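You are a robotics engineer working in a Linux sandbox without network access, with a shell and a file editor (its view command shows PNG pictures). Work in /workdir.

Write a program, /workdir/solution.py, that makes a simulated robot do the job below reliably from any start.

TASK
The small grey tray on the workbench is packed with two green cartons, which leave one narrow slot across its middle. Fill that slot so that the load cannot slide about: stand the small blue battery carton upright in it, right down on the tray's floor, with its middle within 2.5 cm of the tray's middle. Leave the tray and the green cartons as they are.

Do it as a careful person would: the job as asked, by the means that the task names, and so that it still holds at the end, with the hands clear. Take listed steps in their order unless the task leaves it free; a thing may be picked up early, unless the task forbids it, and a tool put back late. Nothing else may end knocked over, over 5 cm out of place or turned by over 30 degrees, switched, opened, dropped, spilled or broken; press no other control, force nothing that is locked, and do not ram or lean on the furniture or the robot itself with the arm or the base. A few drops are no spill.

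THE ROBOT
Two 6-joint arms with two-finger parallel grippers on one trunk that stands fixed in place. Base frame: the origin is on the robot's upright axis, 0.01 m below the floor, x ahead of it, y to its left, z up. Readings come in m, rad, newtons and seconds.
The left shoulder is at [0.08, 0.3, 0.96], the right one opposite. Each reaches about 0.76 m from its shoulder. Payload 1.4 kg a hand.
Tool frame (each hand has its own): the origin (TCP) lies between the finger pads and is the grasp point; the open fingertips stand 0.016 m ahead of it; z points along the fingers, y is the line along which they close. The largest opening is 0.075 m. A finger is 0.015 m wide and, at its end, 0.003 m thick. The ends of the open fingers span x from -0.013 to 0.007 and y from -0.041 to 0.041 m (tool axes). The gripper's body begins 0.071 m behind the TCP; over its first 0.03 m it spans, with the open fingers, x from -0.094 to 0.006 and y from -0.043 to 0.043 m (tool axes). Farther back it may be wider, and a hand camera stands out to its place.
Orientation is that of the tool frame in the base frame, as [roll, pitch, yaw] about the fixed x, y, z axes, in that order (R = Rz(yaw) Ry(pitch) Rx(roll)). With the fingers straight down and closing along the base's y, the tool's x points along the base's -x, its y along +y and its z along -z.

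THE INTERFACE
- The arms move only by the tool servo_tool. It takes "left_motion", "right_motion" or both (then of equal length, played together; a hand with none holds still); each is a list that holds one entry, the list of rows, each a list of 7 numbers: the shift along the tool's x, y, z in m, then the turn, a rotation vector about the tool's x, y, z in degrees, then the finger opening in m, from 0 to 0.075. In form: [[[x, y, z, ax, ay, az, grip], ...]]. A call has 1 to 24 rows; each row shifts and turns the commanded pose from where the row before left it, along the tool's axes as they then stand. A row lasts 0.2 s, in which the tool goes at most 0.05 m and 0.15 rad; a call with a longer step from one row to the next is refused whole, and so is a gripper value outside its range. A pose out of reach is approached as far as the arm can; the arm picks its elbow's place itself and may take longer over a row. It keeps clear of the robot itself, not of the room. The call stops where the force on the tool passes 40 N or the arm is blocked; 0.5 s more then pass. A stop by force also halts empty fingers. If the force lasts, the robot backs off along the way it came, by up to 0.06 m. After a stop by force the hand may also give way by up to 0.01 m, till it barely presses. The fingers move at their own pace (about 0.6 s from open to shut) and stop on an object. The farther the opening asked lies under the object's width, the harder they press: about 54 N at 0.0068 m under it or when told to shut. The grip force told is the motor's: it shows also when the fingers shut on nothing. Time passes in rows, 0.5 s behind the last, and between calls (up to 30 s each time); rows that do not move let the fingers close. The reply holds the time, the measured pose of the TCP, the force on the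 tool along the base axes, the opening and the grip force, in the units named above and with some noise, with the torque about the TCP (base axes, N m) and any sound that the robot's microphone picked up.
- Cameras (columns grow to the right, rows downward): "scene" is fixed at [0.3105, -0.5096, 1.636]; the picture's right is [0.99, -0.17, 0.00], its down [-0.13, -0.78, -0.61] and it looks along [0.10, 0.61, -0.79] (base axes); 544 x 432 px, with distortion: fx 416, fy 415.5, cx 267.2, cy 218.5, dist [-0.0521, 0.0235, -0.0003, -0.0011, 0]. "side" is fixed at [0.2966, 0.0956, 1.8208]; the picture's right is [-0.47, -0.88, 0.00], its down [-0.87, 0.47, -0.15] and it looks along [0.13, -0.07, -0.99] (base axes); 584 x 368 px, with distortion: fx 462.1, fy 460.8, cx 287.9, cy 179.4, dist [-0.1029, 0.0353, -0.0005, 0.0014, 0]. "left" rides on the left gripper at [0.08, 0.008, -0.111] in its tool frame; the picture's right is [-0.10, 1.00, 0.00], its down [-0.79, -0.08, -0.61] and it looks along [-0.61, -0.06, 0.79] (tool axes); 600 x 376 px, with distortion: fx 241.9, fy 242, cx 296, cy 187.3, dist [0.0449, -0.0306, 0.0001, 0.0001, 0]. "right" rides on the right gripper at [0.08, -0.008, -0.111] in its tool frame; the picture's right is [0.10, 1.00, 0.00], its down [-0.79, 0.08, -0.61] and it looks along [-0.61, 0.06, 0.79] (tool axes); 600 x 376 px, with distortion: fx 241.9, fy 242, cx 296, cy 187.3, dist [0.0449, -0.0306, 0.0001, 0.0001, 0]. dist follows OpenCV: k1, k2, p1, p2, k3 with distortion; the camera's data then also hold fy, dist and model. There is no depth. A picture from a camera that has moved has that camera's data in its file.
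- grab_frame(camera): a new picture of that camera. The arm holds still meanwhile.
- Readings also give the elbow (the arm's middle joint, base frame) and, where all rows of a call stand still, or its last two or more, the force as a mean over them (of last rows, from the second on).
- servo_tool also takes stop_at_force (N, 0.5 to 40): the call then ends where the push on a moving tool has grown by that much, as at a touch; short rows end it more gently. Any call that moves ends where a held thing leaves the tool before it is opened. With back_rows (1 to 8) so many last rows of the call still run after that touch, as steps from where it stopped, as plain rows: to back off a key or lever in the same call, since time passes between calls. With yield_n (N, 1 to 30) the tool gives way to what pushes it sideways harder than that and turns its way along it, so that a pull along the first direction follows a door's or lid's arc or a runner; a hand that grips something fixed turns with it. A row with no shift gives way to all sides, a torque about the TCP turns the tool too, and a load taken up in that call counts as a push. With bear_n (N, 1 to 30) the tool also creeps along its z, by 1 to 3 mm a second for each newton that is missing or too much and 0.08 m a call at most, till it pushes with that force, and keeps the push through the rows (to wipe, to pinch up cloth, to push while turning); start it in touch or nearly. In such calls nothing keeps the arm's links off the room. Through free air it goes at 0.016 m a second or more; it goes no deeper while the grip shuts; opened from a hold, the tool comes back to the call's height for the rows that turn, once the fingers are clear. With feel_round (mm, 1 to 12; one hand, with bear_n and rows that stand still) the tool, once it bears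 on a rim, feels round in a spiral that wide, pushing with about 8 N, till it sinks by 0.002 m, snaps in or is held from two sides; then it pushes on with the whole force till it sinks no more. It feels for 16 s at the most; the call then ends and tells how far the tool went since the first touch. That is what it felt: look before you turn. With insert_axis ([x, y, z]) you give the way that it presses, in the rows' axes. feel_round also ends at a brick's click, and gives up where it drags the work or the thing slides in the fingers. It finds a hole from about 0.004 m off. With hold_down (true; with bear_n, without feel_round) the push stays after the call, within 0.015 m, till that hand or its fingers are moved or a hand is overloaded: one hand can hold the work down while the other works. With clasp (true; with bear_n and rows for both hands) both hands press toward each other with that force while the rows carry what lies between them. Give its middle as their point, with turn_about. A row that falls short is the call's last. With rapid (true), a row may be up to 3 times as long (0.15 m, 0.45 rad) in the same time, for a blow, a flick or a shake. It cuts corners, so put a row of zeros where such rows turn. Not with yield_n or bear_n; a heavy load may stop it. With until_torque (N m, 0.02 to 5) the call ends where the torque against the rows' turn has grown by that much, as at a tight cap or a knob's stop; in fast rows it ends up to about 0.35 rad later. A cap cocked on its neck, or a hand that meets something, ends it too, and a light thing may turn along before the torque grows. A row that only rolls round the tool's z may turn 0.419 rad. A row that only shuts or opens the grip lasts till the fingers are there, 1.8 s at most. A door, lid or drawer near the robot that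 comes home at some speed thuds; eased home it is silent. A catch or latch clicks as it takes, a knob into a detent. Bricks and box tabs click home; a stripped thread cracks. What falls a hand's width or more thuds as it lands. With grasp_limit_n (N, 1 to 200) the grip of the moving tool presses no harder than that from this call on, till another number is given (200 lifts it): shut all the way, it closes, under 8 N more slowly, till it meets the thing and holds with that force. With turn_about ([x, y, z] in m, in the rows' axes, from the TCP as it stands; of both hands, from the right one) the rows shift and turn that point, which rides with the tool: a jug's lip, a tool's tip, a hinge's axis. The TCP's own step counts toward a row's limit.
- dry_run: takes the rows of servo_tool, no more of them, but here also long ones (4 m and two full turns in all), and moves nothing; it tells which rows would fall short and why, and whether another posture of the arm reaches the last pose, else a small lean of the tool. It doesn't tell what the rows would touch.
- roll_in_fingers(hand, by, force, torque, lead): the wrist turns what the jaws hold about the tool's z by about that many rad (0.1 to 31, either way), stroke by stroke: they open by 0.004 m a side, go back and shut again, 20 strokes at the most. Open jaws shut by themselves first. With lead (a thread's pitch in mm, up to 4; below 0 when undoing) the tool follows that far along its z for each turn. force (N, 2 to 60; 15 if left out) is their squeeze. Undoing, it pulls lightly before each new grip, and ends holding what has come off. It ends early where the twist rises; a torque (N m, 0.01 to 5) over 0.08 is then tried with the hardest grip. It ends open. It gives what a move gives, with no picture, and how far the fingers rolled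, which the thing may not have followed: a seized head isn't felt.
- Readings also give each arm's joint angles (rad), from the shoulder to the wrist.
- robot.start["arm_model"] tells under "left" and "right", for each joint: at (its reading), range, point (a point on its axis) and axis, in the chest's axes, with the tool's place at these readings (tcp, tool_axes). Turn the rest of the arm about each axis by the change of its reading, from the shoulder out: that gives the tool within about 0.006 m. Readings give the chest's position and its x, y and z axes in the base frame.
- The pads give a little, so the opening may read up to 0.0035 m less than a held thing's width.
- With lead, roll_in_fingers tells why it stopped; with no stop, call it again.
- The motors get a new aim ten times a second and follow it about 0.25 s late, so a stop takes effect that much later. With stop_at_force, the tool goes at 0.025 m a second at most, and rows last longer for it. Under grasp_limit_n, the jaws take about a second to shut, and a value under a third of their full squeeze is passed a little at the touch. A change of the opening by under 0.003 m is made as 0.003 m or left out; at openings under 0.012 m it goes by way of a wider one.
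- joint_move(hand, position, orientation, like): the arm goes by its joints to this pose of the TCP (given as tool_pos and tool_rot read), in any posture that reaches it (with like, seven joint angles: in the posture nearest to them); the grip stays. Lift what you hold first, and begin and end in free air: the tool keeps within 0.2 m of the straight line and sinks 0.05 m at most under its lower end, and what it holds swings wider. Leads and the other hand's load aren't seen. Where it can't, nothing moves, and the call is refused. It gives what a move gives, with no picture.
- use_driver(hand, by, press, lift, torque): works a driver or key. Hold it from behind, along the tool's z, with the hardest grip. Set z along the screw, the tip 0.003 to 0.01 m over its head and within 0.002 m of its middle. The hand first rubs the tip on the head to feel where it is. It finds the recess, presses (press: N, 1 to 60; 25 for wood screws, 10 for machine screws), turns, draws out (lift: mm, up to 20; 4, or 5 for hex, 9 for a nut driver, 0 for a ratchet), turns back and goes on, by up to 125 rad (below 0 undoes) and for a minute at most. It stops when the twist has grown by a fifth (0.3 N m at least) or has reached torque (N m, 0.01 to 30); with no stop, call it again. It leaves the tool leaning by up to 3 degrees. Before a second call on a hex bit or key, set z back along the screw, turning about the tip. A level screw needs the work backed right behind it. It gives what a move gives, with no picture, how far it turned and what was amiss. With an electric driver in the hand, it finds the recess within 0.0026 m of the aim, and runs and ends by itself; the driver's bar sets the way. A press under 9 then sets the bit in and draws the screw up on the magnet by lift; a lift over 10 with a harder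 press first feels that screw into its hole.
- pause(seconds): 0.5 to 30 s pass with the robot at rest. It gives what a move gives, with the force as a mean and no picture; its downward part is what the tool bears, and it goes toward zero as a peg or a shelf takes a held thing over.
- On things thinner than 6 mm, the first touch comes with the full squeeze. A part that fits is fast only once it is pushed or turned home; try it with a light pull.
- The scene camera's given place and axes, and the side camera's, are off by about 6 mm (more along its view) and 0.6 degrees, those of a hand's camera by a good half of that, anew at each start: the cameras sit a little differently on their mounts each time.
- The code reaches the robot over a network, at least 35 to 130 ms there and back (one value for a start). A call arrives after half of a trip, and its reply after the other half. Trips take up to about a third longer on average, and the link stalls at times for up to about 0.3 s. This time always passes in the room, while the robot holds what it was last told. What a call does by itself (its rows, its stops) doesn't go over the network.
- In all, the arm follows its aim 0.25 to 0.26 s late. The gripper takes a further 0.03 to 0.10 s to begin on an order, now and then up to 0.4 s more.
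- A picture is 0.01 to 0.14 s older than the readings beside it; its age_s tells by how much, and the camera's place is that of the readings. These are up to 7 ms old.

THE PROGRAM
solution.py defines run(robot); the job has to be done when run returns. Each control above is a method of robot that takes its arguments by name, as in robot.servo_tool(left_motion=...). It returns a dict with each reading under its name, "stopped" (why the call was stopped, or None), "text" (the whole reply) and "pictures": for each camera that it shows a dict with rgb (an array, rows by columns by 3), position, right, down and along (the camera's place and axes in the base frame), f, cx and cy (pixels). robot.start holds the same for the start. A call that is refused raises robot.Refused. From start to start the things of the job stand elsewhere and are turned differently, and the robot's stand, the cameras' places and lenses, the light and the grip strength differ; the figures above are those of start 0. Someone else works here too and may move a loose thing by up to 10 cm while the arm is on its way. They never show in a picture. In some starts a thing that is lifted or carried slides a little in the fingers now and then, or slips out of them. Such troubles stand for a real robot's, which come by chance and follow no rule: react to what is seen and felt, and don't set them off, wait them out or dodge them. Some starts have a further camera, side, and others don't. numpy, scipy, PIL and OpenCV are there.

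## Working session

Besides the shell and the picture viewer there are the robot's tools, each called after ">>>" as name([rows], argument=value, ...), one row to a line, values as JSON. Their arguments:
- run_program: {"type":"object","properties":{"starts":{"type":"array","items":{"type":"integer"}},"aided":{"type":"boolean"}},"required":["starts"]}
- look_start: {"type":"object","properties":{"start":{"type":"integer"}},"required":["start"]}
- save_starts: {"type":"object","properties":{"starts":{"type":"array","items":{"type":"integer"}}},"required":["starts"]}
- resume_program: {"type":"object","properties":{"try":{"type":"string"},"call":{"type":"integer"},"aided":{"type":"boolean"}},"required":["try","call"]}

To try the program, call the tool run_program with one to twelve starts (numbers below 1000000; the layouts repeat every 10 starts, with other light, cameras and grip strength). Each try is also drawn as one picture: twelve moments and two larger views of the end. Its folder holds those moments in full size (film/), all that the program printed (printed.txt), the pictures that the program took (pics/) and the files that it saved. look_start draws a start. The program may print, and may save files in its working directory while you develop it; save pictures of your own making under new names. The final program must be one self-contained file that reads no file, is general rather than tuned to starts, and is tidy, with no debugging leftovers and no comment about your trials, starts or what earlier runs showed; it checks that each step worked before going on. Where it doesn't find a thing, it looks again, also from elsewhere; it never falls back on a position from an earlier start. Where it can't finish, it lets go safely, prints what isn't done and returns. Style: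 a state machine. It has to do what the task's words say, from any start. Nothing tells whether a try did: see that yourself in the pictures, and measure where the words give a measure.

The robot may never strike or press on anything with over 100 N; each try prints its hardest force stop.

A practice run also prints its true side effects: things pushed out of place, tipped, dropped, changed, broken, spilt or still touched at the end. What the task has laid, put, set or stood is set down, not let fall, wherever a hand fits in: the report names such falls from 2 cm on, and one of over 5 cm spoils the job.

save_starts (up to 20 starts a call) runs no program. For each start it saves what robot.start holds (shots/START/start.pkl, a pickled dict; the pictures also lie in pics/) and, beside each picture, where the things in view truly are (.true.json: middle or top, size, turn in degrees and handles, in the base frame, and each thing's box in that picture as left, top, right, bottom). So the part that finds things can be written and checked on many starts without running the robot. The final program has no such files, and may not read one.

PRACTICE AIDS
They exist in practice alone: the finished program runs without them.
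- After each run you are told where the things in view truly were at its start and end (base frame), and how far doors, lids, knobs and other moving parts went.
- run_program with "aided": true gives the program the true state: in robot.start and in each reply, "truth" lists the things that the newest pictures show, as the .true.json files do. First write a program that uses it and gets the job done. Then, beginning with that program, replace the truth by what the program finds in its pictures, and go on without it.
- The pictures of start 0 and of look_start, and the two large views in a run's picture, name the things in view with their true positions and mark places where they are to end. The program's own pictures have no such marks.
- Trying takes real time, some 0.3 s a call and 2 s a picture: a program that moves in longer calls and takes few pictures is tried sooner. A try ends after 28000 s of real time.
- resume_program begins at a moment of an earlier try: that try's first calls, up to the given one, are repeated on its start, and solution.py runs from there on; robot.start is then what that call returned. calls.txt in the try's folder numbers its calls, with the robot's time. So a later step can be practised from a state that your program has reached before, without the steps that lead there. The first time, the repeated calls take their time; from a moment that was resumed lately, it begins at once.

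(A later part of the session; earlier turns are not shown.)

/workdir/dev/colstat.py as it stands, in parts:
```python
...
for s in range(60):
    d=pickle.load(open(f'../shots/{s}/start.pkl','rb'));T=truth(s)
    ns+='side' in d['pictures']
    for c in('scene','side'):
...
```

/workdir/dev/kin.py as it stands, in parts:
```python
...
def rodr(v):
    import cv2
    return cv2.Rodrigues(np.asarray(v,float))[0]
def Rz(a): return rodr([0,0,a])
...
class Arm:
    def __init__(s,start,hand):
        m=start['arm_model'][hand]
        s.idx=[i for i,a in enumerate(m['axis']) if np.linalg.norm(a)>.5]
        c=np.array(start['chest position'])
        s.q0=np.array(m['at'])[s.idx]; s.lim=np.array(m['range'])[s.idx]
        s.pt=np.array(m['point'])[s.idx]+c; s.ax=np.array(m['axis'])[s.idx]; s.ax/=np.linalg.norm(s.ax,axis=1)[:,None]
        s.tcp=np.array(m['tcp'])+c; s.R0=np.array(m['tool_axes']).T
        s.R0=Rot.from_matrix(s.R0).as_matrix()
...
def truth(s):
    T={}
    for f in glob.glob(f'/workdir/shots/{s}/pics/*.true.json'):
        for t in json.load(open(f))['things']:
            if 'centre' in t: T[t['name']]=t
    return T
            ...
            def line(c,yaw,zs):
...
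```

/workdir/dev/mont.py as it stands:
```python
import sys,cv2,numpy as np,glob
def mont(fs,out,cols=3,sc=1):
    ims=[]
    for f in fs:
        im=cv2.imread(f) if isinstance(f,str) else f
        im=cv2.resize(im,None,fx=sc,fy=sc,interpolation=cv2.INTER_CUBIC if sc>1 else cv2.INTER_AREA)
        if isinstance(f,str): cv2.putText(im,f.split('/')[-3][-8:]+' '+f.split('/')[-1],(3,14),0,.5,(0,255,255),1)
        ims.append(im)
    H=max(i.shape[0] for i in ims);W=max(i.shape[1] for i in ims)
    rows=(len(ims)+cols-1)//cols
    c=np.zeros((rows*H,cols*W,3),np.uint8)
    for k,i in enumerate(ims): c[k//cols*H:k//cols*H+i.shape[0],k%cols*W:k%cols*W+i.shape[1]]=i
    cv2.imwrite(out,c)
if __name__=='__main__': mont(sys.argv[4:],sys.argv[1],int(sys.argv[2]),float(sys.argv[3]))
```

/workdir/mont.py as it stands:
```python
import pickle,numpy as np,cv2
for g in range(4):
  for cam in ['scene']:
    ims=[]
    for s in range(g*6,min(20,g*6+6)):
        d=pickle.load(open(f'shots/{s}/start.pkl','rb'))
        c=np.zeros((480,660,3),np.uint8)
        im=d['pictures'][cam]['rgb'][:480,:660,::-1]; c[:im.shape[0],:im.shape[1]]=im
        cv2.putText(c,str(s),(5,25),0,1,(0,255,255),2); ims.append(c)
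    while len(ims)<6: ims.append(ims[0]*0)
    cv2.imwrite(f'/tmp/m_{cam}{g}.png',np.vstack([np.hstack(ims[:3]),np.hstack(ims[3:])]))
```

>>> run_program(starts=[10,11,12,13,14,15,16,17,18,19], aided=true)

```text
start 10: the program ran to its end; ended at 75 s after 72 calls; force stops 0; side effects: pack tipped; picture: runs/006_start10/film.png
truly, at the start (base frame, m): battery carton middle [0.543, 0.086, 0.89], turned 5.0 degrees; used ball tray top [0.521, 0.195, 0.866], turned 29.0 degrees; soap carton middle [0.482, 0.173, 0.88], turned 119.0 degrees; used ball tray middle [0.521, 0.195, 0.882], turned 29.0 degrees; soap carton middle [0.56, 0.216, 0.88], turned 119.0 degrees; green pulse sensor middle [0.72, 0.314, 0.869], turned -76.0 degrees; blue pulse sensor middle [0.715, 0.368, 0.869], turned -74.0 degrees; yellow pulse sensor middle [0.725, 0.259, 0.869], turned -73.0 degrees; red pulse sensor middle [0.71, 0.423, 0.869], turned -86.0 degrees; cable stirrup handle middle [0.849, 0.356, 0.877], turned -85.0 degrees; one kilo vinyl dumbbell middle [0.77, 0.097, 0.889], turned -77.0 degrees; orange hand gripper handle middle [0.785, 0.498, 0.873], turned to -0.0 degrees (shut 0.0, open 24.0); red table tennis bat middle [0.841, -0.336, 0.873], turned -5.0 degrees
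truly, at the end (base frame, m): battery carton middle [0.534, 0.186, 0.908], turned -62.0 degrees; used ball tray top [0.536, 0.2, 0.866], turned 28.0 degrees; soap carton middle [0.497, 0.179, 0.88], turned 118.0 degrees; used ball tray middle [0.536, 0.2, 0.882], turned 28.0 degrees; soap carton middle [0.577, 0.218, 0.88], turned 118.0 degrees; yellow pulse sensor middle [0.725, 0.259, 0.869], turned -73.0 degrees; green pulse sensor middle [0.72, 0.314, 0.869], turned -76.0 degrees; blue pulse sensor middle [0.715, 0.368, 0.869], turned -74.0 degrees; one kilo vinyl dumbbell middle [0.77, 0.097, 0.889], turned -77.0 degrees; red pulse sensor middle [0.71, 0.423, 0.869], turned -86.0 degrees; cable stirrup handle middle [0.849, 0.356, 0.877], turned -85.0 degrees; green tape roll middle [0.773, -0.045, 0.881], turned -85.0 degrees; orange hand gripper handle middle [0.785, 0.498, 0.873], turned to -0.0 degrees (shut 0.0, open 24.0); red table tennis bat middle [0.841, -0.336, 0.873], turned -5.0 degrees; orange hand gripper middle [0.798, 0.548, 0.873], turned -80.0 degrees
truly, parts that move: orange hand gripper handle turns from 0 (shut) to 24 (open) degrees: -0 at the start, -0 to -0 on the way, -0 at the end; bench scale hold key slides from 0 (shut) to 3 (open) mm: -0 at the start, -0 to -0 on the way, -0 at the end

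start 11: the program ran to its end; ended at 73 s after 72 calls; force stops 0; side effects: pack tipped; picture: runs/006_start11/film.png
truly, at the start (base frame, m): battery carton middle [0.529, -0.105, 0.881], turned 3.0 degrees; used ball tray top [0.498, 0.067, 0.857], turned -22.0 degrees; soap carton middle [0.457, 0.084, 0.872], turned 68.0 degrees; used ball tray middle [0.498, 0.067, 0.874], turned -22.0 degrees; soap carton middle [0.539, 0.05, 0.872], turned 68.0 degrees; blue pulse sensor middle [0.696, 0.307, 0.861], turned -76.0 degrees; red pulse sensor middle [0.693, 0.362, 0.861], turned -88.0 degrees; green pulse sensor middle [0.699, 0.252, 0.861], turned -78.0 degrees; yellow pulse sensor middle [0.702, 0.197, 0.861], turned -75.0 degrees; cable stirrup handle middle [0.83, 0.29, 0.869], turned -87.0 degrees; orange hand gripper handle middle [0.77, 0.435, 0.865], turned to -0.0 degrees (shut 0.0, open 24.0); red table tennis bat middle [0.797, -0.401, 0.865], turned -7.0 degrees; orange hand gripper middle [0.785, 0.483, 0.865], turned -82.0 degrees; one kilo vinyl dumbbell middle [0.742, 0.034, 0.881], turned -79.0 degrees; green tape roll middle [0.808, -0.152, 0.873], turned -87.0 degrees
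truly, at the end (base frame, m): battery carton middle [0.504, 0.071, 0.899], turned 69.0 degrees; used ball tray top [0.512, 0.07, 0.857], turned -21.0 degrees; soap carton middle [0.471, 0.086, 0.872], turned 69.0 degrees; used ball tray middle [0.512, 0.07, 0.874], turned -21.0 degrees; soap carton middle [0.554, 0.055, 0.872], turned 69.0 degrees; one kilo vinyl dumbbell middle [0.742, 0.034, 0.881], turned -79.0 degrees; yellow pulse sensor middle [0.702, 0.197, 0.861], turned -75.0 degrees; blue pulse sensor middle [0.696, 0.307, 0.861], turned -76.0 degrees; red pulse sensor middle [0.693, 0.362, 0.861], turned -88.0 degrees; green pulse sensor middle [0.699, 0.252, 0.861], turned -78.0 degrees; green tape roll middle [0.808, -0.152, 0.873], turned -87.0 degrees; cable stirrup handle middle [0.83, 0.29, 0.869], turned -87.0 degrees; orange hand gripper handle middle [0.77, 0.435, 0.865], turned to -0.0 degrees (shut 0.0, open 24.0); orange hand gripper middle [0.785, 0.483, 0.865], turned -82.0 degrees
truly, parts that move: orange hand gripper handle turns from 0 (shut) to 24 (open) degrees: -0 at the start, -0 to -0 on the way, -0 at the end; bench scale hold key slides from 0 (shut) to 3 (open) mm: -0 at the start, -0 to -0 on the way, -0 at the end; bench scale tare key slides from 0 (shut) to 3 (open) mm: -0 at the start, -0 to -0 on the way, -0 at the end

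start 12: the program ran to its end; ended at 34 s after 36 calls; force stops 0; side effects: battery carton was let fall 4 cm into its place; picture: runs/006_start12/film.png
truly, at the start (base frame, m): battery carton middle [0.481, -0.14, 0.885], turned 1.0 degrees; used ball tray top [0.526, 0.064, 0.861], turned 133.0 degrees; soap carton middle [0.496, 0.097, 0.875], turned -137.0 degrees; used ball tray middle [0.526, 0.064, 0.877], turned 133.0 degrees; blue pulse sensor middle [0.708, 0.285, 0.864], turned -78.0 degrees; soap carton middle [0.556, 0.031, 0.875], turned -137.0 degrees; red pulse sensor middle [0.707, 0.34, 0.864], turned -90.0 degrees; green pulse sensor middle [0.709, 0.23, 0.864], turned -80.0 degrees; yellow pulse sensor middle [0.71, 0.175, 0.864], turned -77.0 degrees; green tape roll middle [0.778, -0.179, 0.876], turned -89.0 degrees; red table tennis bat middle [0.781, -0.426, 0.868], turned -9.0 degrees; orange hand gripper handle middle [0.788, 0.41, 0.868], turned to -0.0 degrees (shut 0.0, open 24.0); cable stirrup handle middle [0.841, 0.262, 0.872], turned -89.0 degrees; orange hand gripper middle [0.804, 0.458, 0.868], turned -84.0 degrees; one kilo vinyl dumbbell middle [0.743, 0.011, 0.884], turned -81.0 degrees
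truly, at the end (base frame, m): battery carton middle [0.492, -0.142, 0.885], turned -4.0 degrees; used ball tray top [0.526, 0.064, 0.861], turned 133.0 degrees; used ball tray middle [0.526, 0.064, 0.877], turned 133.0 degrees; soap carton middle [0.496, 0.097, 0.875], turned -137.0 degrees; soap carton middle [0.556, 0.031, 0.875], turned -137.0 degrees; one kilo vinyl dumbbell middle [0.743, 0.011, 0.884], turned -81.0 degrees; yellow pulse sensor middle [0.71, 0.175, 0.864], turned -77.0 degrees; green pulse sensor middle [0.709, 0.23, 0.864], turned -80.0 degrees; blue pulse sensor middle [0.708, 0.285, 0.864], turned -78.0 degrees; red pulse sensor middle [0.707, 0.34, 0.864], turned -90.0 degrees; green tape roll middle [0.778, -0.179, 0.876], turned -89.0 degrees; cable stirrup handle middle [0.841, 0.262, 0.872], turned -89.0 degrees; orange hand gripper handle middle [0.788, 0.41, 0.868], turned to -0.0 degrees (shut 0.0, open 24.0); orange hand gripper middle [0.804, 0.458, 0.868], turned -84.0 degrees
truly, parts that move: orange hand gripper handle turns from 0 (shut) to 24 (open) degrees: -0 at the start, -0 to -0 on the way, -0 at the end; bench scale hold key slides from 0 (shut) to 3 (open) mm: -0 at the start, -0 to -0 on the way, -0 at the end

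start 13: the program ran to its end; ended at 35 s after 36 calls; force stops 0; side effects: pack tipped; picture: runs/006_start13/film.png
truly, at the start (base frame, m): battery carton middle [0.472, -0.141, 0.884], turned -1.0 degrees; used ball tray top [0.492, 0.109, 0.859], turned -85.0 degrees; soap carton middle [0.488, 0.153, 0.874], turned 5.0 degrees; used ball tray middle [0.492, 0.109, 0.876], turned -85.0 degrees; soap carton middle [0.496, 0.064, 0.874], turned 5.0 degrees; red pulse sensor middle [0.713, 0.312, 0.863], turned -92.0 degrees; blue pulse sensor middle [0.713, 0.257, 0.863], turned -80.0 degrees; green pulse sensor middle [0.712, 0.202, 0.863], turned -82.0 degrees; yellow pulse sensor middle [0.711, 0.147, 0.863], turned -79.0 degrees; red table tennis bat middle [0.762, -0.456, 0.867], turned -11.0 degrees; orange hand gripper handle middle [0.796, 0.379, 0.867], turned to -0.0 degrees (shut 0.0, open 24.0); cable stirrup handle middle [0.845, 0.23, 0.871], turned -91.0 degrees; green tape roll middle [0.804, -0.209, 0.875], turned -91.0 degrees; orange hand gripper middle [0.815, 0.427, 0.867], turned -86.0 degrees; one kilo vinyl dumbbell middle [0.738, -0.018, 0.883], turned -83.0 degrees
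truly, at the end (base frame, m): battery carton middle [0.488, 0.117, 0.901], turned 5.0 degrees; used ball tray top [0.493, 0.109, 0.859], turned -85.0 degrees; used ball tray middle [0.493, 0.109, 0.876], turned -85.0 degrees; soap carton middle [0.5, 0.065, 0.874], turned 5.0 degrees; soap carton middle [0.489, 0.153, 0.874], turned 5.0 degrees; yellow pulse sensor middle [0.711, 0.147, 0.863], turned -79.0 degrees; green pulse sensor middle [0.712, 0.202, 0.863], turned -82.0 degrees; one kilo vinyl dumbbell middle [0.738, -0.018, 0.883], turned -83.0 degrees; blue pulse sensor middle [0.713, 0.257, 0.863], turned -80.0 degrees; red pulse sensor middle [0.713, 0.312, 0.863], turned -92.0 degrees; cable stirrup handle middle [0.845, 0.23, 0.871], turned -91.0 degrees; orange hand gripper handle middle [0.796, 0.379, 0.867], turned to -0.0 degrees (shut 0.0, open 24.0); orange hand gripper middle [0.815, 0.427, 0.867], turned -86.0 degrees
truly, parts that move: orange hand gripper handle turns from 0 (shut) to 24 (open) degrees: -0 at the start, -0 to -0 on the way, -0 at the end; bench scale hold key slides from 0 (shut) to 3 (open) mm: -0 at the start, -0 to -0 on the way, -0 at the end; bench scale tare key slides from 0 (shut) to 3 (open) mm: -0 at the start, -0 to -0 on the way, -0 at the end

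start 14: the program ran to its end; ended at 35 s after 36 calls; force stops 0; side effects: none; picture: runs/006_start14/film.png
truly, at the start (base frame, m): battery carton middle [0.459, -0.103, 0.89], turned -7.0 degrees; used ball tray top [0.554, 0.061, 0.865], turned 124.0 degrees; soap carton middle [0.53, 0.097, 0.88], turned -146.0 degrees; green tape roll middle [0.649, -0.261, 0.881], turned -97.0 degrees; used ball tray middle [0.554, 0.061, 0.882], turned 124.0 degrees; soap carton middle [0.579, 0.024, 0.88], turned -146.0 degrees; red pulse sensor middle [0.747, 0.252, 0.869], turned -97.0 degrees; blue pulse sensor middle [0.74, 0.197, 0.869], turned -86.0 degrees; green pulse sensor middle [0.734, 0.142, 0.869], turned -88.0 degrees; red table tennis bat middle [0.718, -0.518, 0.873], turned -17.0 degrees; yellow pulse sensor middle [0.728, 0.088, 0.869], turned -85.0 degrees; one kilo vinyl dumbbell middle [0.738, -0.08, 0.889], turned -89.0 degrees; orange hand gripper handle middle [0.836, 0.31, 0.873], turned to -0.0 degrees (shut 0.0, open 24.0)
truly, at the end (base frame, m): battery carton middle [0.545, 0.054, 0.92], turned 44.0 degrees; used ball tray top [0.555, 0.061, 0.865], turned 124.0 degrees; used ball tray middle [0.555, 0.061, 0.882], turned 124.0 degrees; soap carton middle [0.579, 0.024, 0.88], turned -146.0 degrees; soap carton middle [0.53, 0.098, 0.88], turned -146.0 degrees; yellow pulse sensor middle [0.728, 0.088, 0.869], turned -85.0 degrees; green pulse sensor middle [0.734, 0.142, 0.869], turned -88.0 degrees; one kilo vinyl dumbbell middle [0.738, -0.08, 0.889], turned -89.0 degrees; blue pulse sensor middle [0.74, 0.197, 0.869], turned -86.0 degrees; red pulse sensor middle [0.747, 0.252, 0.869], turned -97.0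 degrees; green tape roll middle [0.649, -0.261, 0.881], turned -97.0 degrees; cable stirrup handle middle [0.869, 0.157, 0.877], turned -97.0 degrees; orange hand gripper handle middle [0.836, 0.31, 0.873], turned to -0.0 degrees (shut 0.0, open 24.0)
truly, parts that move: orange hand gripper handle turns from 0 (shut) to 24 (open) degrees: -0 at the start, -0 to -0 on the way, -0 at the end

start 15: the program ran to its end; ended at 34 s after 36 calls; force stops 0; side effects: none; picture: runs/006_start15/film.png
truly, at the start (base frame, m): battery carton middle [0.592, -0.042, 0.896], turned -2.0 degrees; used ball tray top [0.565, 0.192, 0.872], turned -49.0 degrees; soap carton middle [0.536, 0.225, 0.886], turned 41.0 degrees; used ball tray middle [0.565, 0.192, 0.888], turned -49.0 degrees; soap carton middle [0.594, 0.158, 0.886], turned 41.0 degrees; blue pulse sensor middle [0.762, 0.286, 0.875], turned -82.0 degrees; red pulse sensor middle [0.764, 0.341, 0.875], turned -93.0 degrees; green pulse sensor middle [0.76, 0.231, 0.875], turned -83.0 degrees; yellow pulse sensor middle [0.757, 0.176, 0.875], turned -80.0 degrees; red table tennis bat middle [0.795, -0.428, 0.879], turned -12.0 degrees; green tape roll middle [0.827, -0.182, 0.887], turned -92.0 degrees
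truly, at the end (base frame, m): battery carton middle [0.566, 0.193, 0.899], turned 40.0 degrees; used ball tray top [0.565, 0.192, 0.872], turned -49.0 degrees; used ball tray middle [0.565, 0.192, 0.888], turned -49.0 degrees; soap carton middle [0.536, 0.225, 0.886], turned 41.0 degrees; soap carton middle [0.594, 0.158, 0.886], turned 41.0 degrees; yellow pulse sensor middle [0.757, 0.176, 0.875], turned -80.0 degrees; green pulse sensor middle [0.76, 0.231, 0.875], turned -83.0 degrees; blue pulse sensor middle [0.762, 0.286, 0.875], turned -82.0 degrees; one kilo vinyl dumbbell middle [0.781, 0.01, 0.895], turned -84.0 degrees; red pulse sensor middle [0.764, 0.341, 0.875], turned -93.0 degrees; cable stirrup handle middle [0.893, 0.256, 0.883], turned -92.0 degrees; orange hand gripper handle middle [0.848, 0.406, 0.879], turned to -0.0 degrees (shut 0.0, open 24.0); red table tennis bat middle [0.795, -0.428, 0.879], turned -12.0 degrees; green tape roll middle [0.827, -0.182, 0.887], turned -92.0 degrees; orange hand gripper middle [0.867, 0.453, 0.879], turned -87.0 degrees
truly, parts that move: bench scale hold key slides from 0 (shut) to 3 (open) mm: -0 at the start, -0 to -0 on the way, -0 at the end; bench scale tare key slides from 0 (shut) to 3 (open) mm: -0 at the start, -0 to -0 on the way, -0 at the end; orange hand gripper handle turns from 0 (shut) to 24 (open) degrees: -0 at the start, -0 to -0 on the way, -0 at the end

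start 16: the program ran to its end; ended at 33 s after 36 calls; force stops 0; side effects: battery carton was let fall 2 cm into its place; picture: runs/006_start16/film.png
truly, at the start (base frame, m): battery carton middle [0.492, 0.02, 0.881], turned 4.0 degrees; used ball tray top [0.513, 0.156, 0.857], turned -50.0 degrees; soap carton middle [0.484, 0.19, 0.871], turned 40.0 degrees; used ball tray middle [0.513, 0.156, 0.873], turned -50.0 degrees; soap carton middle [0.541, 0.123, 0.871], turned 40.0 degrees; blue pulse sensor middle [0.726, 0.344, 0.86], turned -75.0 degrees; green pulse sensor middle [0.729, 0.289, 0.86], turned -77.0 degrees; red pulse sensor middle [0.722, 0.399, 0.86], turned -87.0 degrees; yellow pulse sensor middle [0.733, 0.235, 0.86], turned -74.0 degrees; cable stirrup handle middle [0.86, 0.329, 0.868], turned -86.0 degrees; orange hand gripper handle middle [0.799, 0.473, 0.864], turned to -0.0 degrees (shut 0.0, open 24.0); one kilo vinyl dumbbell middle [0.774, 0.072, 0.88], turned -78.0 degrees; red table tennis bat middle [0.835, -0.362, 0.864], turned -6.0 degrees
truly, at the end (base frame, m): battery carton middle [0.514, 0.16, 0.884], turned 40.0 degrees; used ball tray top [0.513, 0.157, 0.857], turned -50.0 degrees; used ball tray middle [0.513, 0.157, 0.873], turned -50.0 degrees; soap carton middle [0.484, 0.19, 0.871], turned 40.0 degrees; soap carton middle [0.542, 0.123, 0.871], turned 40.0 degrees; yellow pulse sensor middle [0.733, 0.235, 0.86], turned -74.0 degrees; green pulse sensor middle [0.729, 0.289, 0.86], turned -77.0 degrees; one kilo vinyl dumbbell middle [0.774, 0.072, 0.88], turned -78.0 degrees; blue pulse sensor middle [0.726, 0.344, 0.86], turned -75.0 degrees; red pulse sensor middle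 [0.722, 0.399, 0.86], turned -87.0 degrees; cable stirrup handle middle [0.86, 0.329, 0.868], turned -86.0 degrees; green tape roll middle [0.825, -0.115, 0.872], turned -86.0 degrees; red table tennis bat middle [0.835, -0.362, 0.864], turned -6.0 degrees
truly, parts that move: orange hand gripper handle turns from 0 (shut) to 24 (open) degrees: -0 at the start, -0 to -0 on the way, -0 at the end

start 17: the program ran to its end; ended at 34 s after 36 calls; force stops 0; side effects: pack tipped; picture: runs/006_start17/film.png
truly, at the start (base frame, m): battery carton middle [0.539, 0.076, 0.882], turned 7.0 degrees; used ball tray top [0.542, 0.249, 0.858], turned -152.0 degrees; soap carton middle [0.503, 0.229, 0.873], turned -62.0 degrees; used ball tray middle [0.542, 0.249, 0.875], turned -152.0 degrees; soap carton middle [0.581, 0.27, 0.873], turned -62.0 degrees; green pulse sensor middle [0.719, 0.344, 0.862], turned -74.0 degrees; yellow pulse sensor middle [0.726, 0.289, 0.862], turned -72.0 degrees; blue pulse sensor middle [0.713, 0.398, 0.862], turned -73.0 degrees; red pulse sensor middle [0.707, 0.453, 0.862], turned -84.0 degrees; one kilo vinyl dumbbell middle [0.774, 0.128, 0.882], turned -75.0 degrees; cable stirrup handle middle [0.848, 0.389, 0.87], turned -83.0 degrees; green tape roll middle [0.758, -0.065, 0.874], turned -83.0 degrees; orange hand gripper handle middle [0.78, 0.53, 0.866], turned to -0.0 degrees (shut 0.0, open 24.0)
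truly, at the end (base frame, m): battery carton middle [0.547, 0.253, 0.9], turned -62.0 degrees; used ball tray top [0.541, 0.249, 0.858], turned -152.0 degrees; used ball tray middle [0.541, 0.249, 0.875], turned -152.0 degrees; soap carton middle [0.501, 0.228, 0.873], turned -62.0 degrees; soap carton middle [0.58, 0.269, 0.873], turned -62.0 degrees; yellow pulse sensor middle [0.726, 0.289, 0.862], turned -72.0 degrees; green pulse sensor middle [0.719, 0.344, 0.862], turned -74.0 degrees; blue pulse sensor middle [0.713, 0.398, 0.862], turned -73.0 degrees; red pulse sensor middle [0.707, 0.453, 0.862], turned -84.0 degrees; one kilo vinyl dumbbell middle [0.774, 0.128, 0.882], turned -75.0 degrees; cable stirrup handle middle [0.848, 0.389, 0.87], turned -83.0 degrees; orange hand gripper handle middle [0.78, 0.53, 0.866], turned to -0.0 degrees (shut 0.0, open 24.0); orange hand gripper middle [0.792, 0.579, 0.866], turned -78.0 degrees; green tape roll middle [0.758, -0.065, 0.874], turned -83.0 degrees
truly, parts that move: orange hand gripper handle turns from 0 (shut) to 24 (open) degrees: -0 at the start, -0 to -0 on the way, -0 at the end; bench scale hold key slides from 0 (shut) to 3 (open) mm: -0 at the start, -0 to -0 on the way, -0 at the end

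start 18: the program ran to its end; ended at 33 s after 36 calls; force stops 0; side effects: none; picture: runs/006_start18/film.png
truly, at the start (base frame, m): battery carton middle [0.538, 0.025, 0.878], turned 1.0 degrees; used ball tray top [0.568, 0.204, 0.853], turned -60.0 degrees; soap carton middle [0.546, 0.243, 0.868], turned 30.0 degrees; used ball tray middle [0.568, 0.204, 0.87], turned -60.0 degrees; soap carton middle [0.59, 0.165, 0.868], turned 30.0 degrees; blue pulse sensor middle [0.742, 0.331, 0.857], turned -78.0 degrees; green pulse sensor middle [0.743, 0.276, 0.857], turned -80.0 degrees; red pulse sensor middle [0.741, 0.386, 0.857], turned -90.0 degrees; yellow pulse sensor middle [0.744, 0.221, 0.857], turned -77.0 degrees; green tape roll middle [0.715, -0.135, 0.869], turned -89.0 degrees; red table tennis bat middle [0.817, -0.381, 0.861], turned -9.0 degrees; cable stirrup handle middle [0.875, 0.308, 0.865], turned -89.0 degrees
truly, at the end (base frame, m): battery carton middle [0.568, 0.206, 0.881], turned 30.0 degrees; used ball tray top [0.568, 0.204, 0.853], turned -60.0 degrees; used ball tray middle [0.568, 0.204, 0.87], turned -60.0 degrees; soap carton middle [0.546, 0.243, 0.868], turned 30.0 degrees; soap carton middle [0.59, 0.166, 0.868], turned 30.0 degrees; yellow pulse sensor middle [0.744, 0.221, 0.857], turned -77.0 degrees; green pulse sensor middle [0.743, 0.276, 0.857], turned -80.0 degrees; blue pulse sensor middle [0.742, 0.331, 0.857], turned -78.0 degrees; one kilo vinyl dumbbell middle [0.777, 0.056, 0.877], turned -81.0 degrees; red pulse sensor middle [0.741, 0.386, 0.857], turned -90.0 degrees; cable stirrup handle middle [0.875, 0.308, 0.865], turned -89.0 degrees; green tape roll middle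 [0.715, -0.135, 0.869], turned -89.0 degrees; orange hand gripper handle middle [0.821, 0.455, 0.861], turned to -0.0 degrees (shut 0.0, open 24.0); red table tennis bat middle [0.817, -0.381, 0.861], turned -9.0 degrees; orange hand gripper middle [0.838, 0.504, 0.861], turned -84.0 degrees
truly, parts that move: bench scale hold key slides from 0 (shut) to 3 (open) mm: -0 at the start, -0 to -0 on the way, -0 at the end; orange hand gripper handle turns from 0 (shut) to 24 (open) degrees: -0 at the start, -0 to -0 on the way, -0 at the end

start 19: the program ran to its end; ended at 78 s after 72 calls; force stops 0; side effects: none; picture: runs/006_start19/film.png
truly, at the start (base frame, m): battery carton middle [0.595, -0.1, 0.88], turned 1.0 degrees; used ball tray top [0.555, 0.075, 0.856], turned 165.0 degrees; soap carton middle [0.512, 0.086, 0.871], turned -105.0 degrees; used ball tray middle [0.555, 0.075, 0.873], turned 165.0 degrees; soap carton middle [0.598, 0.063, 0.871], turned -105.0 degrees; blue pulse sensor middle [0.746, 0.299, 0.86], turned -78.0 degrees; red pulse sensor middle [0.745, 0.354, 0.86], turned -90.0 degrees; green pulse sensor middle [0.747, 0.244, 0.86], turned -80.0 degrees; yellow pulse sensor middle [0.748, 0.189, 0.86], turned -77.0 degrees; red table tennis bat middle [0.82, -0.412, 0.863], turned -9.0 degrees; cable stirrup handle middle [0.879, 0.277, 0.868], turned -89.0 degrees; orange hand gripper handle middle [0.825, 0.424, 0.864], turned to -0.0 degrees (shut 0.0, open 24.0)
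truly, at the end (base frame, m): battery carton middle [0.556, 0.08, 0.883], turned 76.0 degrees; used ball tray top [0.555, 0.075, 0.856], turned 165.0 degrees; used ball tray middle [0.555, 0.075, 0.873], turned 165.0 degrees; soap carton middle [0.512, 0.086, 0.871], turned -105.0 degrees; soap carton middle [0.598, 0.063, 0.871], turned -105.0 degrees; one kilo vinyl dumbbell middle [0.781, 0.025, 0.88], turned -81.0 degrees; yellow pulse sensor middle [0.748, 0.189, 0.86], turned -77.0 degrees; green pulse sensor middle [0.747, 0.244, 0.86], turned -80.0 degrees; blue pulse sensor middle [0.746, 0.299, 0.86], turned -78.0 degrees; red pulse sensor middle [0.745, 0.354, 0.86], turned -90.0 degrees; green tape roll middle [0.832, -0.164, 0.872], turned -89.0 degrees; cable stirrup handle middle [0.879, 0.277, 0.868], turned -89.0 degrees; orange hand gripper handle middle [0.825, 0.424, 0.864], turned to -0.0 degrees (shut 0.0, open 24.0)
truly, parts that move: orange hand gripper handle turns from 0 (shut) to 24 (open) degrees: -0 at the start, -0 to -0 on the way, -0 at the end; bench scale hold key slides from 0 (shut) to 3 (open) mm: -0 at the start, -0 to -0 on the way, -0 at the end; bench scale tare key slides from 0 (shut) to 3 (open) mm: -0 at the start, -0 to -0 on the way, -0 at the end
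```

```bash
cd /workdir/dev; cat > play.py <<'E'
import pickle,numpy as np
np.set_printoptions(linewidth=220,suppress=True)
for s in(10,19):
    h,log=pickle.load(open(f'../runs/006_start{s}/log.pkl','rb'))
    Q=[];C=[0]
    for tag,r in log:
        if tag=='hover' and 'time' in r: q0=np.array(r[h+'_joint angles'])
        if tag.startswith('play'): Q.append(np.array(r[h+'_joint angles'])-q0);C.append(C[-1]+4*int(tag[4:]))
    Q=np.array(Q)[:,[0,1,3,4,5,6]]*1000*[1,-1,-1,-1,1,1];C=np.array(C[1:])
    print(s);print('cmd',' '.join('%3d'%v for v in C))
    for j in range(6): print('j%d '%j,' '.join('%3d'%round(v) for v in Q[:,j]))
for s in (12,18):
  h,log=pickle.load(open(f'../runs/006_start{s}/log.pkl','rb'))
  for tag,r in log:
    if 'time' in r and tag in (('g','close','lift') if s==12 else ('hover3','in','in2','open')): print(tag,r['time'],r[h+'_tool_pos'],r[h+'_force'],r[h+'_width'],r[h+'_grip_force'],r['stopped'],[l for l in r['text'].split('\n') if not l.startswith(('left','right','chest','time'))])
E
python3 play.py; cd ..; python3 dev/mont.py /tmp/a.png 3 .8 $(ls runs/006_start12/pics/*right.png | sed -n 5,7p) $(ls runs/006_start19/pics/*right.png | tail -6)
```

```text
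10
cmd   4   8  12  16  20  24  28  32  28  24  20  16  12   8   4   0  -4  -8 -12 -16 -20 -24 -20 -16 -12  -8  -4   0   4   8  12  16  20  24  28  32
j0    1   3   7   8  14  19  22  28  28  26  24  19  14  10   5   1  -2  -6  -9 -14 -18 -21 -21 -18 -16 -13  -7  -2   3   5   8  12  15  17  22  26
j1    2   2   2   2   4   6   9  14  16  16  16  14  14   7   7   0  -3  -5 -10 -10 -19 -20 -20 -20 -19 -20 -17 -12  -1   0   0   6   9  11  16  23
j2    4   4  14  14  18  23  25  23  23  23  21  21  12  11   9   4   0 -12  -8 -21 -21 -26 -26 -21 -19 -17  -8  -7 -10  -3   2   0  14  14  21  16
j3    2  13   9  16  16  21  28  30  35  28  25  16  18   9   7   7   2   4 -12  -7 -15 -14 -12 -14  -5   0   0   6  16  11  14  27  21  25  27  37
j4    0   0   4   4  11  16  19  25  25  23  18  12  12   7   4  -3  -3  -7 -12 -16 -19 -21 -23 -19 -17 -12 -10  -3   0   0   7  11  16  16  21  25
j5    0   0   4   5   9  16  19  25  28  23  19  16  11   7  -1  -5  -5  -5 -14 -15 -22 -22 -22 -19 -15 -14 -10  -5   4   5   7  12  18  19  26  28
19
cmd   4   8  12  16  20  24  28  32  28  24  20  16  12   8   4   0  -4  -8 -12 -16 -20 -24 -20 -16 -12  -8  -4   0   4   8  12  16  20  24  28  32
j0    7   8  15  17  22  26  29  35  35  31  29  26  21  15  14  10   5   3  -2  -6  -9 -14 -14  -9  -9  -7  -4   1   5  10  14  15  21  26  31  35
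j1   -2  -2  -2   4   5   4  11  16  16  16   9   5   4   0   0   0  -3 -14 -21 -23 -23 -24 -24 -23 -23 -23 -23 -19 -19 -14 -14  -9  -5   2   7  12
j2   -5  -2  -2  -2  19  17  17  35  14  21  37  19  10  -4  -9 -14 -11  -5 -12 -26 -28 -40 -42 -12 -16   7  -7 -12  16   2  14  21  17  12  19  12
j3    7  16  16  23  12  19  25  14  26  16   0   4   2  14   5   0  -7 -14 -19 -17 -14 -14 -12 -26 -19 -26 -12  -3 -14   5   2  11  16  26  32  40
j4    0   0   7   9  14  19  22  28  26  26  21  15  10   9   5   2  -2  -5 -11 -14 -16 -23 -23 -23 -21 -21 -16 -12  -5  -2   0   3   7  15  19  22
j5    2   9   9  17  21  24  30  31  31  28  23  17  17  10   5   2  -4  -7 -11 -14 -14 -19 -19 -19 -19 -18 -11  -4  -4   0   3   7  16  21  26  28
g 10.3 [0.483, -0.1393, 0.911] [0.1, 0.2, 2.9] 0.075 0.1 None []
g 11.1 [0.4805, -0.1404, 0.9061] [-3.3, -1.7, 0.7] 0.075 0.0 None []
close 14.2 [0.4803, -0.1396, 0.9055] [1.2, 1.2, 1.2] 0.0297 19.4 None []
lift 17.9 [0.4815, -0.1402, 0.9788] [2.5, 1.7, 1.3] 0.0 18.8 stopped in row 9 (right hand): the held thing left the tool; the commanded pose is now the measured one ['stopped in row 9 (right hand): the held thing left the tool; the commanded pose is now the measured one']
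lift 18.7 [0.4798, -0.1398, 0.979] [3.3, 0.8, 0.0] 0.0 19.2 None []
hover3 24.5 [0.5673, 0.205, 0.9465] [-8.3, 1.8, -3.3] 0.0297 19.6 None []
hover3 25.3 [0.5672, 0.2048, 0.9466] [-2.3, -0.2, -2.1] 0.0297 19.6 None []
in 27.1 [0.5709, 0.2032, 0.9323] [-0.7, -0.1, 0.3] 0.0297 19.6 None []
in2 29.4 [0.569, 0.2045, 0.9056] [-0.6, 0.0, 1.1] 0.0297 19.2 None []
open 30.5 [0.569, 0.2045, 0.9055] [-1.7, 0.4, 1.1] 0.0498 0.1 None []
```

View /tmp/a.png

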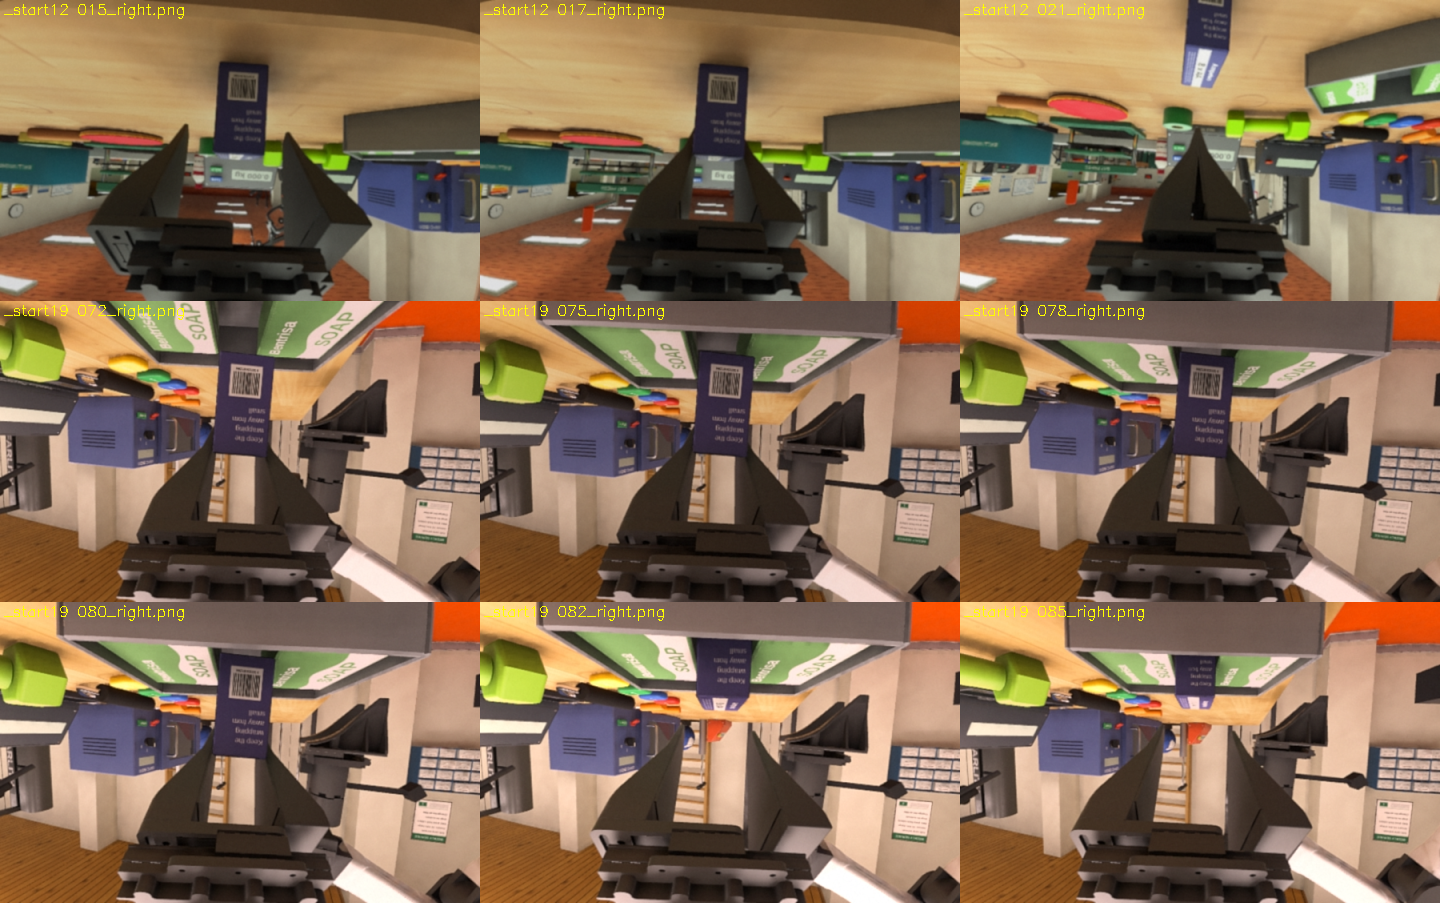

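```bash
cd /workdir/dev; cat > play2.py <<'E'
import pickle,numpy as np
from kin import *
for s in(10,11,19):
    h,log=pickle.load(open(f'../runs/006_start{s}/log.pkl','rb'))
    st=log[0][1]; p=np.array(st[h+'_tool_pos']);R=Rot.from_euler('xyz',st[h+'_tool_rot']).as_matrix()
    O=[];t0=0
    for tag,r in log[1:]:
        if 'rows' not in r: continue
        for w in r['rows']: p=p+R@w[:3];R=R@rodr(np.radians(w[3:6]))
        pm=np.array(r[h+'_tool_pos']);Rm=Rot.from_euler('xyz',r[h+'_tool_rot']).as_matrix()
        if tag=='hover': p0=p.copy();e0=pm-p;a=np.arctan2(p[1]-st[h+'_tool_pos'][1],p[0]-.06);B=Rz(a);w0=Rot.from_matrix(Rm@R.T).as_rotvec()
        if tag.startswith('play'): O.append(np.r_[(p-p0)@B*1e3,(pm-p-e0)@B*1e3,(Rot.from_matrix(Rm@R.T).as_rotvec()-w0)@B*1e3,(r['time']-t0)*10])
        t0=r['time']
    O=np.array(O);print(s)
    for n,o in zip('cr ct cz er et ez wr wt wz dt'.split(),O.T): print(n,''.join('%4.0f'%v for v in o[:30]))
E
python3 play2.py
```

```text
10
cr    1   3   4   5   6   8   9  10   9   8   6   5   4   3   1  -0  -1  -3  -4  -6  -7  -9  -7  -6  -4  -3  -1  -0   1   3
ct   -1  -2  -4  -5  -6  -7  -9 -10  -9  -7  -6  -5  -4  -2  -1  -0   1   2   3   5   6   7   6   5   3   2   1  -0  -1  -2
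cz    3   6  10  13  16  19  23  26  23  19  16  13  10   6   3   0  -3  -6  -9 -12 -15 -18 -15 -12  -9  -6  -3   0   3   6
er   -0   1   0   1   0   1   1  -0   2   2   2   1   1   1   2   2   2   2   0   1   1   1   0  -0   0   0   0   0  -0  -1
et    0   1   0   1   1   1   1   0  -1  -1  -2  -2  -1  -2  -1  -1  -1  -2  -1  -1  -1  -1  -0   0   1   1   1   0  -0  -0
ez   -1  -4  -4  -7  -9 -10 -10 -11  -7  -4  -1   1   1  -0   3   1   1   0   1   1   0   1  -2  -4  -5  -9  -8  -8  -6  -7
wr   -3  -5  -4  -9  -5  -5  -5  -4  -4   0   1  -1   1   1   2   1   2   3   3   1   3   4  -2  -2  -3  -3  -5  -3  -5  -8
wt    3   3   8  11  20  20  18  24  11   6  -2  -2  -7  -2 -13 -12  -9  -8  -6 -10  -6  -8  -2   6   7  12  11  14   8  17
wz   -2  -3  -4  -6  -8  -6  -5  -4  -0  -4  -3  -5  -3  -2  -6  -5  -4   0  -4  -2  -5  -1  -2  -0  -0  -1  -2  -4  -1  -2
dt    9   7   7   8   7  12   7   8  10  14  12  11  10   9   8  10  10  10   8   7   9   9  10   8  12  26  10  13  27  10
11
cr    1   2   4   5   6   7   8   9   8   7   6   5   4   2   1  -0  -1  -3  -4  -5  -7  -8  -7  -5  -4  -3  -1  -0   1   2
ct    2   3   5   7   9  10  12  14  12  10   9   7   5   3   2   0  -2  -3  -5  -7  -8 -10  -8  -7  -5  -3  -2   0   2   3
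cz    4   8  12  17  21  25  29  34  29  25  21  17  12   8   4  -0  -4  -8 -12 -16 -20 -24 -20 -16 -12  -8  -4  -0   4   8
er   -1  -2  -2  -2  -0  -0  -0   1   1  -1   1   0   1   0  -0   1   0   1   1   3   3   2  -0  -0   0   0  -0   0  -1   1
et    1   1  -0   1   1   0   1   1   1   2   4   4   3   3   2   3   3   4   3   3   3   3   2   1   1   1   0   2   1   2
ez   -4  -7 -10 -12 -15 -16 -17 -15 -12  -8  -5  -3   0  -0  -2   2   0   1   2   3   3   1  -5  -5  -8  -9 -10 -14 -18 -16
wr    1   2   6   4   4   5   7   7   3   4   3   2   1  -2  -2  -3   0  -3   2  -1  -1  -1   2   2   5   5   5   7   4   2
wt   10  18  24  27  29  32  33  24  19  21   5   5  -2  -1   3  -7  -2  -3  -7 -12 -14  -9   8   7  11  13  19  23  32  25
wz    4  10   8   9   7  10  10   7   6   9  10   5   7  11   7   9   8   9  11   8  11   7   8  10  13  12  13  13  12   9
dt    8   8   7  13  12  13  13  12  14  11   8   7  13  10   7  13  10   8   7  13   8   8  15  13   7  13  10   8   8  17
19
cr    1   2   3   4   5   6   7   7   7   6   5   4   3   2   1  -0  -1  -2  -3  -5  -6  -7  -6  -5  -3  -2  -1  -0   1   2
ct    2   4   6   8   9  11  13  15  13  11   9   8   6   4   2   0  -2  -4  -6  -7  -9 -11  -9  -7  -6  -4  -2   0   2   4
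cz    4   9  13  17  22  26  31  35  31  26  22  17  13   9   4   0  -4  -9 -13 -17 -21 -25 -21 -17 -13  -9  -4   0   4   9
er   -1  -0  -1  -1  -1  -1  -1  -2  -1  -1  -1  -1  -2  -0  -1  -2  -2  -1  -1  -2  -1  -1  -2  -2  -2  -1  -2  -2  -1  -1
et    2   1   3   2   2   1   2   3   5   5   6   6   6   5   7   7   6   6   7   7   6   6   4   5   3   2   2   3   2   2
ez   -7  -9 -13 -13 -10 -15 -15 -11 -13  -8  -3  -7  -8  -9  -7  -6  -2  -3  -6  -8  -4  -5  -9  -3  -8  -5 -13 -16 -11 -16
wr    3   7   5   9   8   8   8   8   7   5   4   4   8   5   3   2   1   0   3   3   1   4   6   5   6   5   8  12   7   7
wt   10  14  23  24  24  31  31  30  29  24  17  21  25  17  16  16  10  12  18  19  10  10  17  11  18  13  26  32  23  27
wz    6   4   8   5   7   5   5   8   5   3   7   9   7   6  10   9   7   6   9   7   3   7   9  14  14  13  12  13  12  13
dt    9   8  15  13  11   8   9  14  13  15  13  18   9  14  14  13  14  13  15  13   9  13  10   8   9   8   8   9   8   8
```

```bash
cd /workdir/dev; cat > colstat2.py <<'E'
from kin import *
import cv2
def proj(p,P):
    R=np.array([p['right'],p['down'],p['along']]); X=(np.array(P,float).reshape(-1,3)-p['position'])@R.T
    K=np.array([[p['f'],0,p['cx']],[0,p['fy'],p['cy']],[0,0,1]])
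    return cv2.projectPoints(X,np.zeros(3),np.zeros(3),K,p['dist'])[0][:,0]
rows=[]
for s in range(60):
    d=pickle.load(open(f'../shots/{s}/start.pkl','rb'));T=truth(s)
    for c in('scene','side'):
        p=d['pictures'][c]
        L=np.log(cv2.GaussianBlur(p['rgb'].astype(np.float32),(0,0),.7)+10); F=np.dstack([L[...,0]-L[...,1],L[...,2]-L[...,1],L.mean(2)])
        def crop(P,r):
            u=proj(p,P)[0]; k=max(1,int(r*p['f']/np.linalg.norm(np.array(P)-p['position'])))
            if not(0<u[0]<F.shape[1] and 0<u[1]<F.shape[0]): return np.full((20,3),np.nan)
            x,y=u.astype(int);return F[max(0,y-k):y+k,max(0,x-k):x+k].reshape(-1,3)
        def top(X,w,q): 
            o=np.argsort(-(X@w));return np.median(X[o[:int(q*len(X))+1]],0)
        b=crop(T['battery carton']['centre'],.05);t=crop(T['used ball tray']['centre'],.07)
        wood=np.median(crop(T['battery carton']['centre'],.08),0)
        rows.append([wood,top(b,[0,1,0],.12),top(t,[-1,-1,0],.2),top(t,[0,0,-1],.25),top(t,[0,1,1],.06),
          top(crop(T['blue pulse sensor']['centre'],.04),[-1,1,0],.15) if 'blue pulse sensor' in T else [np.nan]*3])
rows=np.array(rows)
cols=[(0,160,255),(200,0,120),(0,200,0),(90,90,90),(220,220,220),(255,160,0)]
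ims=[]
for k in(0,.7):
    im=np.zeros((600,600,3),np.uint8)
    for g in np.arange(-1,1.01,.2):
        x=int(300+g*280);cv2.line(im,(x,0),(x,600),(50,50,50));cv2.line(im,(0,x),(600,x),(50,50,50));cv2.putText(im,'%.1f'%g,(x,595),0,.35,(255,255,255));cv2.putText(im,'%.1f'%-g,(0,x),0,.35,(255,255,255))
    X=rows-k*(rows[:,:1]-np.median(rows[:,0],0))
    for r in X:
        for x,c in zip(r,cols):
            if np.isfinite(x[0]): cv2.circle(im,(int(300+x[0]*280),int(300-x[1]*280)),2,c,-1)
    ims.append(im)
cv2.imwrite('/tmp/a.png',np.hstack(ims));print(np.nanmedian(rows,0))
E
python3 colstat2.py
```

```text
[[ 0.12957358 -0.28128302  5.26712561]
 [ 0.04913998  0.26420355  5.00532198]
 [-0.25992954 -0.42526436  5.19180751]
 [-0.02079356 -0.08215725  4.58749652]
 [-0.00846374 -0.02445018  5.54018688]
 [-0.43612397  0.48489165  4.93333554]]
```

View /tmp/a.png

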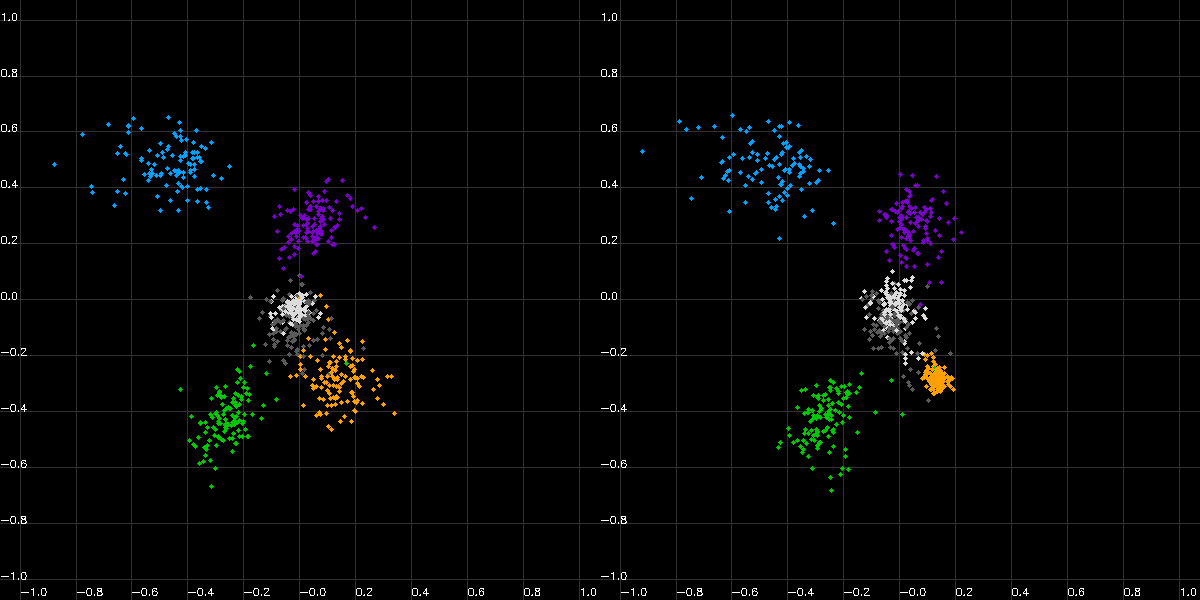

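```bash
cd /workdir/dev; cat > fing.py <<'E'
from kin import *
import cv2
out=[];ms=set()
for h in('left','right'):
    A=[]
    for s in range(60):
        d=pickle.load(open(f'../shots/{s}/start.pkl','rb'));p=d['pictures'][h]
        ms|={q['model'] for q in d['pictures'].values()}
        K=np.array([[p['f'],0,p['cx']],[0,p['fy'],p['cy']],[0,0,1]]);K2=np.array([[484,0,450],[0,484,130],[0,0,1.]])
        m=cv2.initUndistortRectifyMap(K,p['dist'],None,K2,(900,500),cv2.CV_32F)
        A.append(cv2.remap(p['rgb'],*m,cv2.INTER_CUBIC))
        R=Rot.from_euler('xyz',d[h+'_tool_rot']).as_matrix()
        if s%20==0: print(h,p['f'],p['cx'],p['cy'],p['dist'],np.round(R.T@(p['position']-d[h+'_tool_pos']),4),np.round(R.T@np.array([p['right'],p['down'],p['along']]).T,4).T.tolist())
    im=(np.median(A,0)/255)**.6*255;im=im.astype(np.uint8)[:,:,::-1].copy()
    for x in range(0,900,50): cv2.line(im,(x,0),(x,6),(0,255,255));cv2.putText(im,str(x),(x,18),0,.35,(0,255,255))
    for x in range(0,500,50): cv2.line(im,(0,x),(6,x),(0,255,255));cv2.putText(im,str(x),(8,x),0,.35,(0,255,255))
    out.append(im)
print(ms);cv2.imwrite('/tmp/a.png',np.hstack(out))
E
python3 fing.py
```

```text
left 241.9 296.0 187.3 [ 0.0449 -0.0306  0.0001  0.0001  0.    ] [ 0.0817  0.0082 -0.1108] [[-0.0972, 0.9953, -0.0009], [-0.7865, -0.0774, -0.6128], [-0.6099, -0.0589, 0.7903]]
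left 241.9 296.0 187.3 [ 0.0449 -0.0306  0.0001  0.0001  0.    ] [ 0.0815  0.0086 -0.1108] [[-0.0977, 0.9952, -0.0009], [-0.7882, -0.0781, -0.6104], [-0.6075, -0.0588, 0.7921]]
left 241.9 296.0 187.3 [ 0.0449 -0.0306  0.0001  0.0001  0.    ] [ 0.0818  0.0083 -0.111 ] [[-0.0981, 0.9951, 0.0004], [-0.787, -0.0774, -0.6122], [-0.6091, -0.0604, 0.7907]]
right 241.9 296.0 187.3 [ 0.0449 -0.0306  0.0001  0.0001  0.    ] [ 0.0804 -0.0083 -0.1123] [[0.0975, 0.9953, -0.0003], [-0.7865, 0.0767, -0.6127], [-0.6098, 0.06, 0.7902]]
right 241.9 296.0 187.3 [ 0.0449 -0.0306  0.0001  0.0001  0.    ] [ 0.0805 -0.0081 -0.112 ] [[0.0986, 0.9951, -0.0011], [-0.7878, 0.0774, -0.6109], [-0.6079, 0.0612, 0.7916]]
right 241.9 296.0 187.3 [ 0.0449 -0.0306  0.0001  0.0001  0.    ] [ 0.0803 -0.0085 -0.1121] [[0.0968, 0.9953, -0.0006], [-0.7867, 0.0761, -0.6125], [-0.6097, 0.06, 0.7904]]
{'radial'}
```

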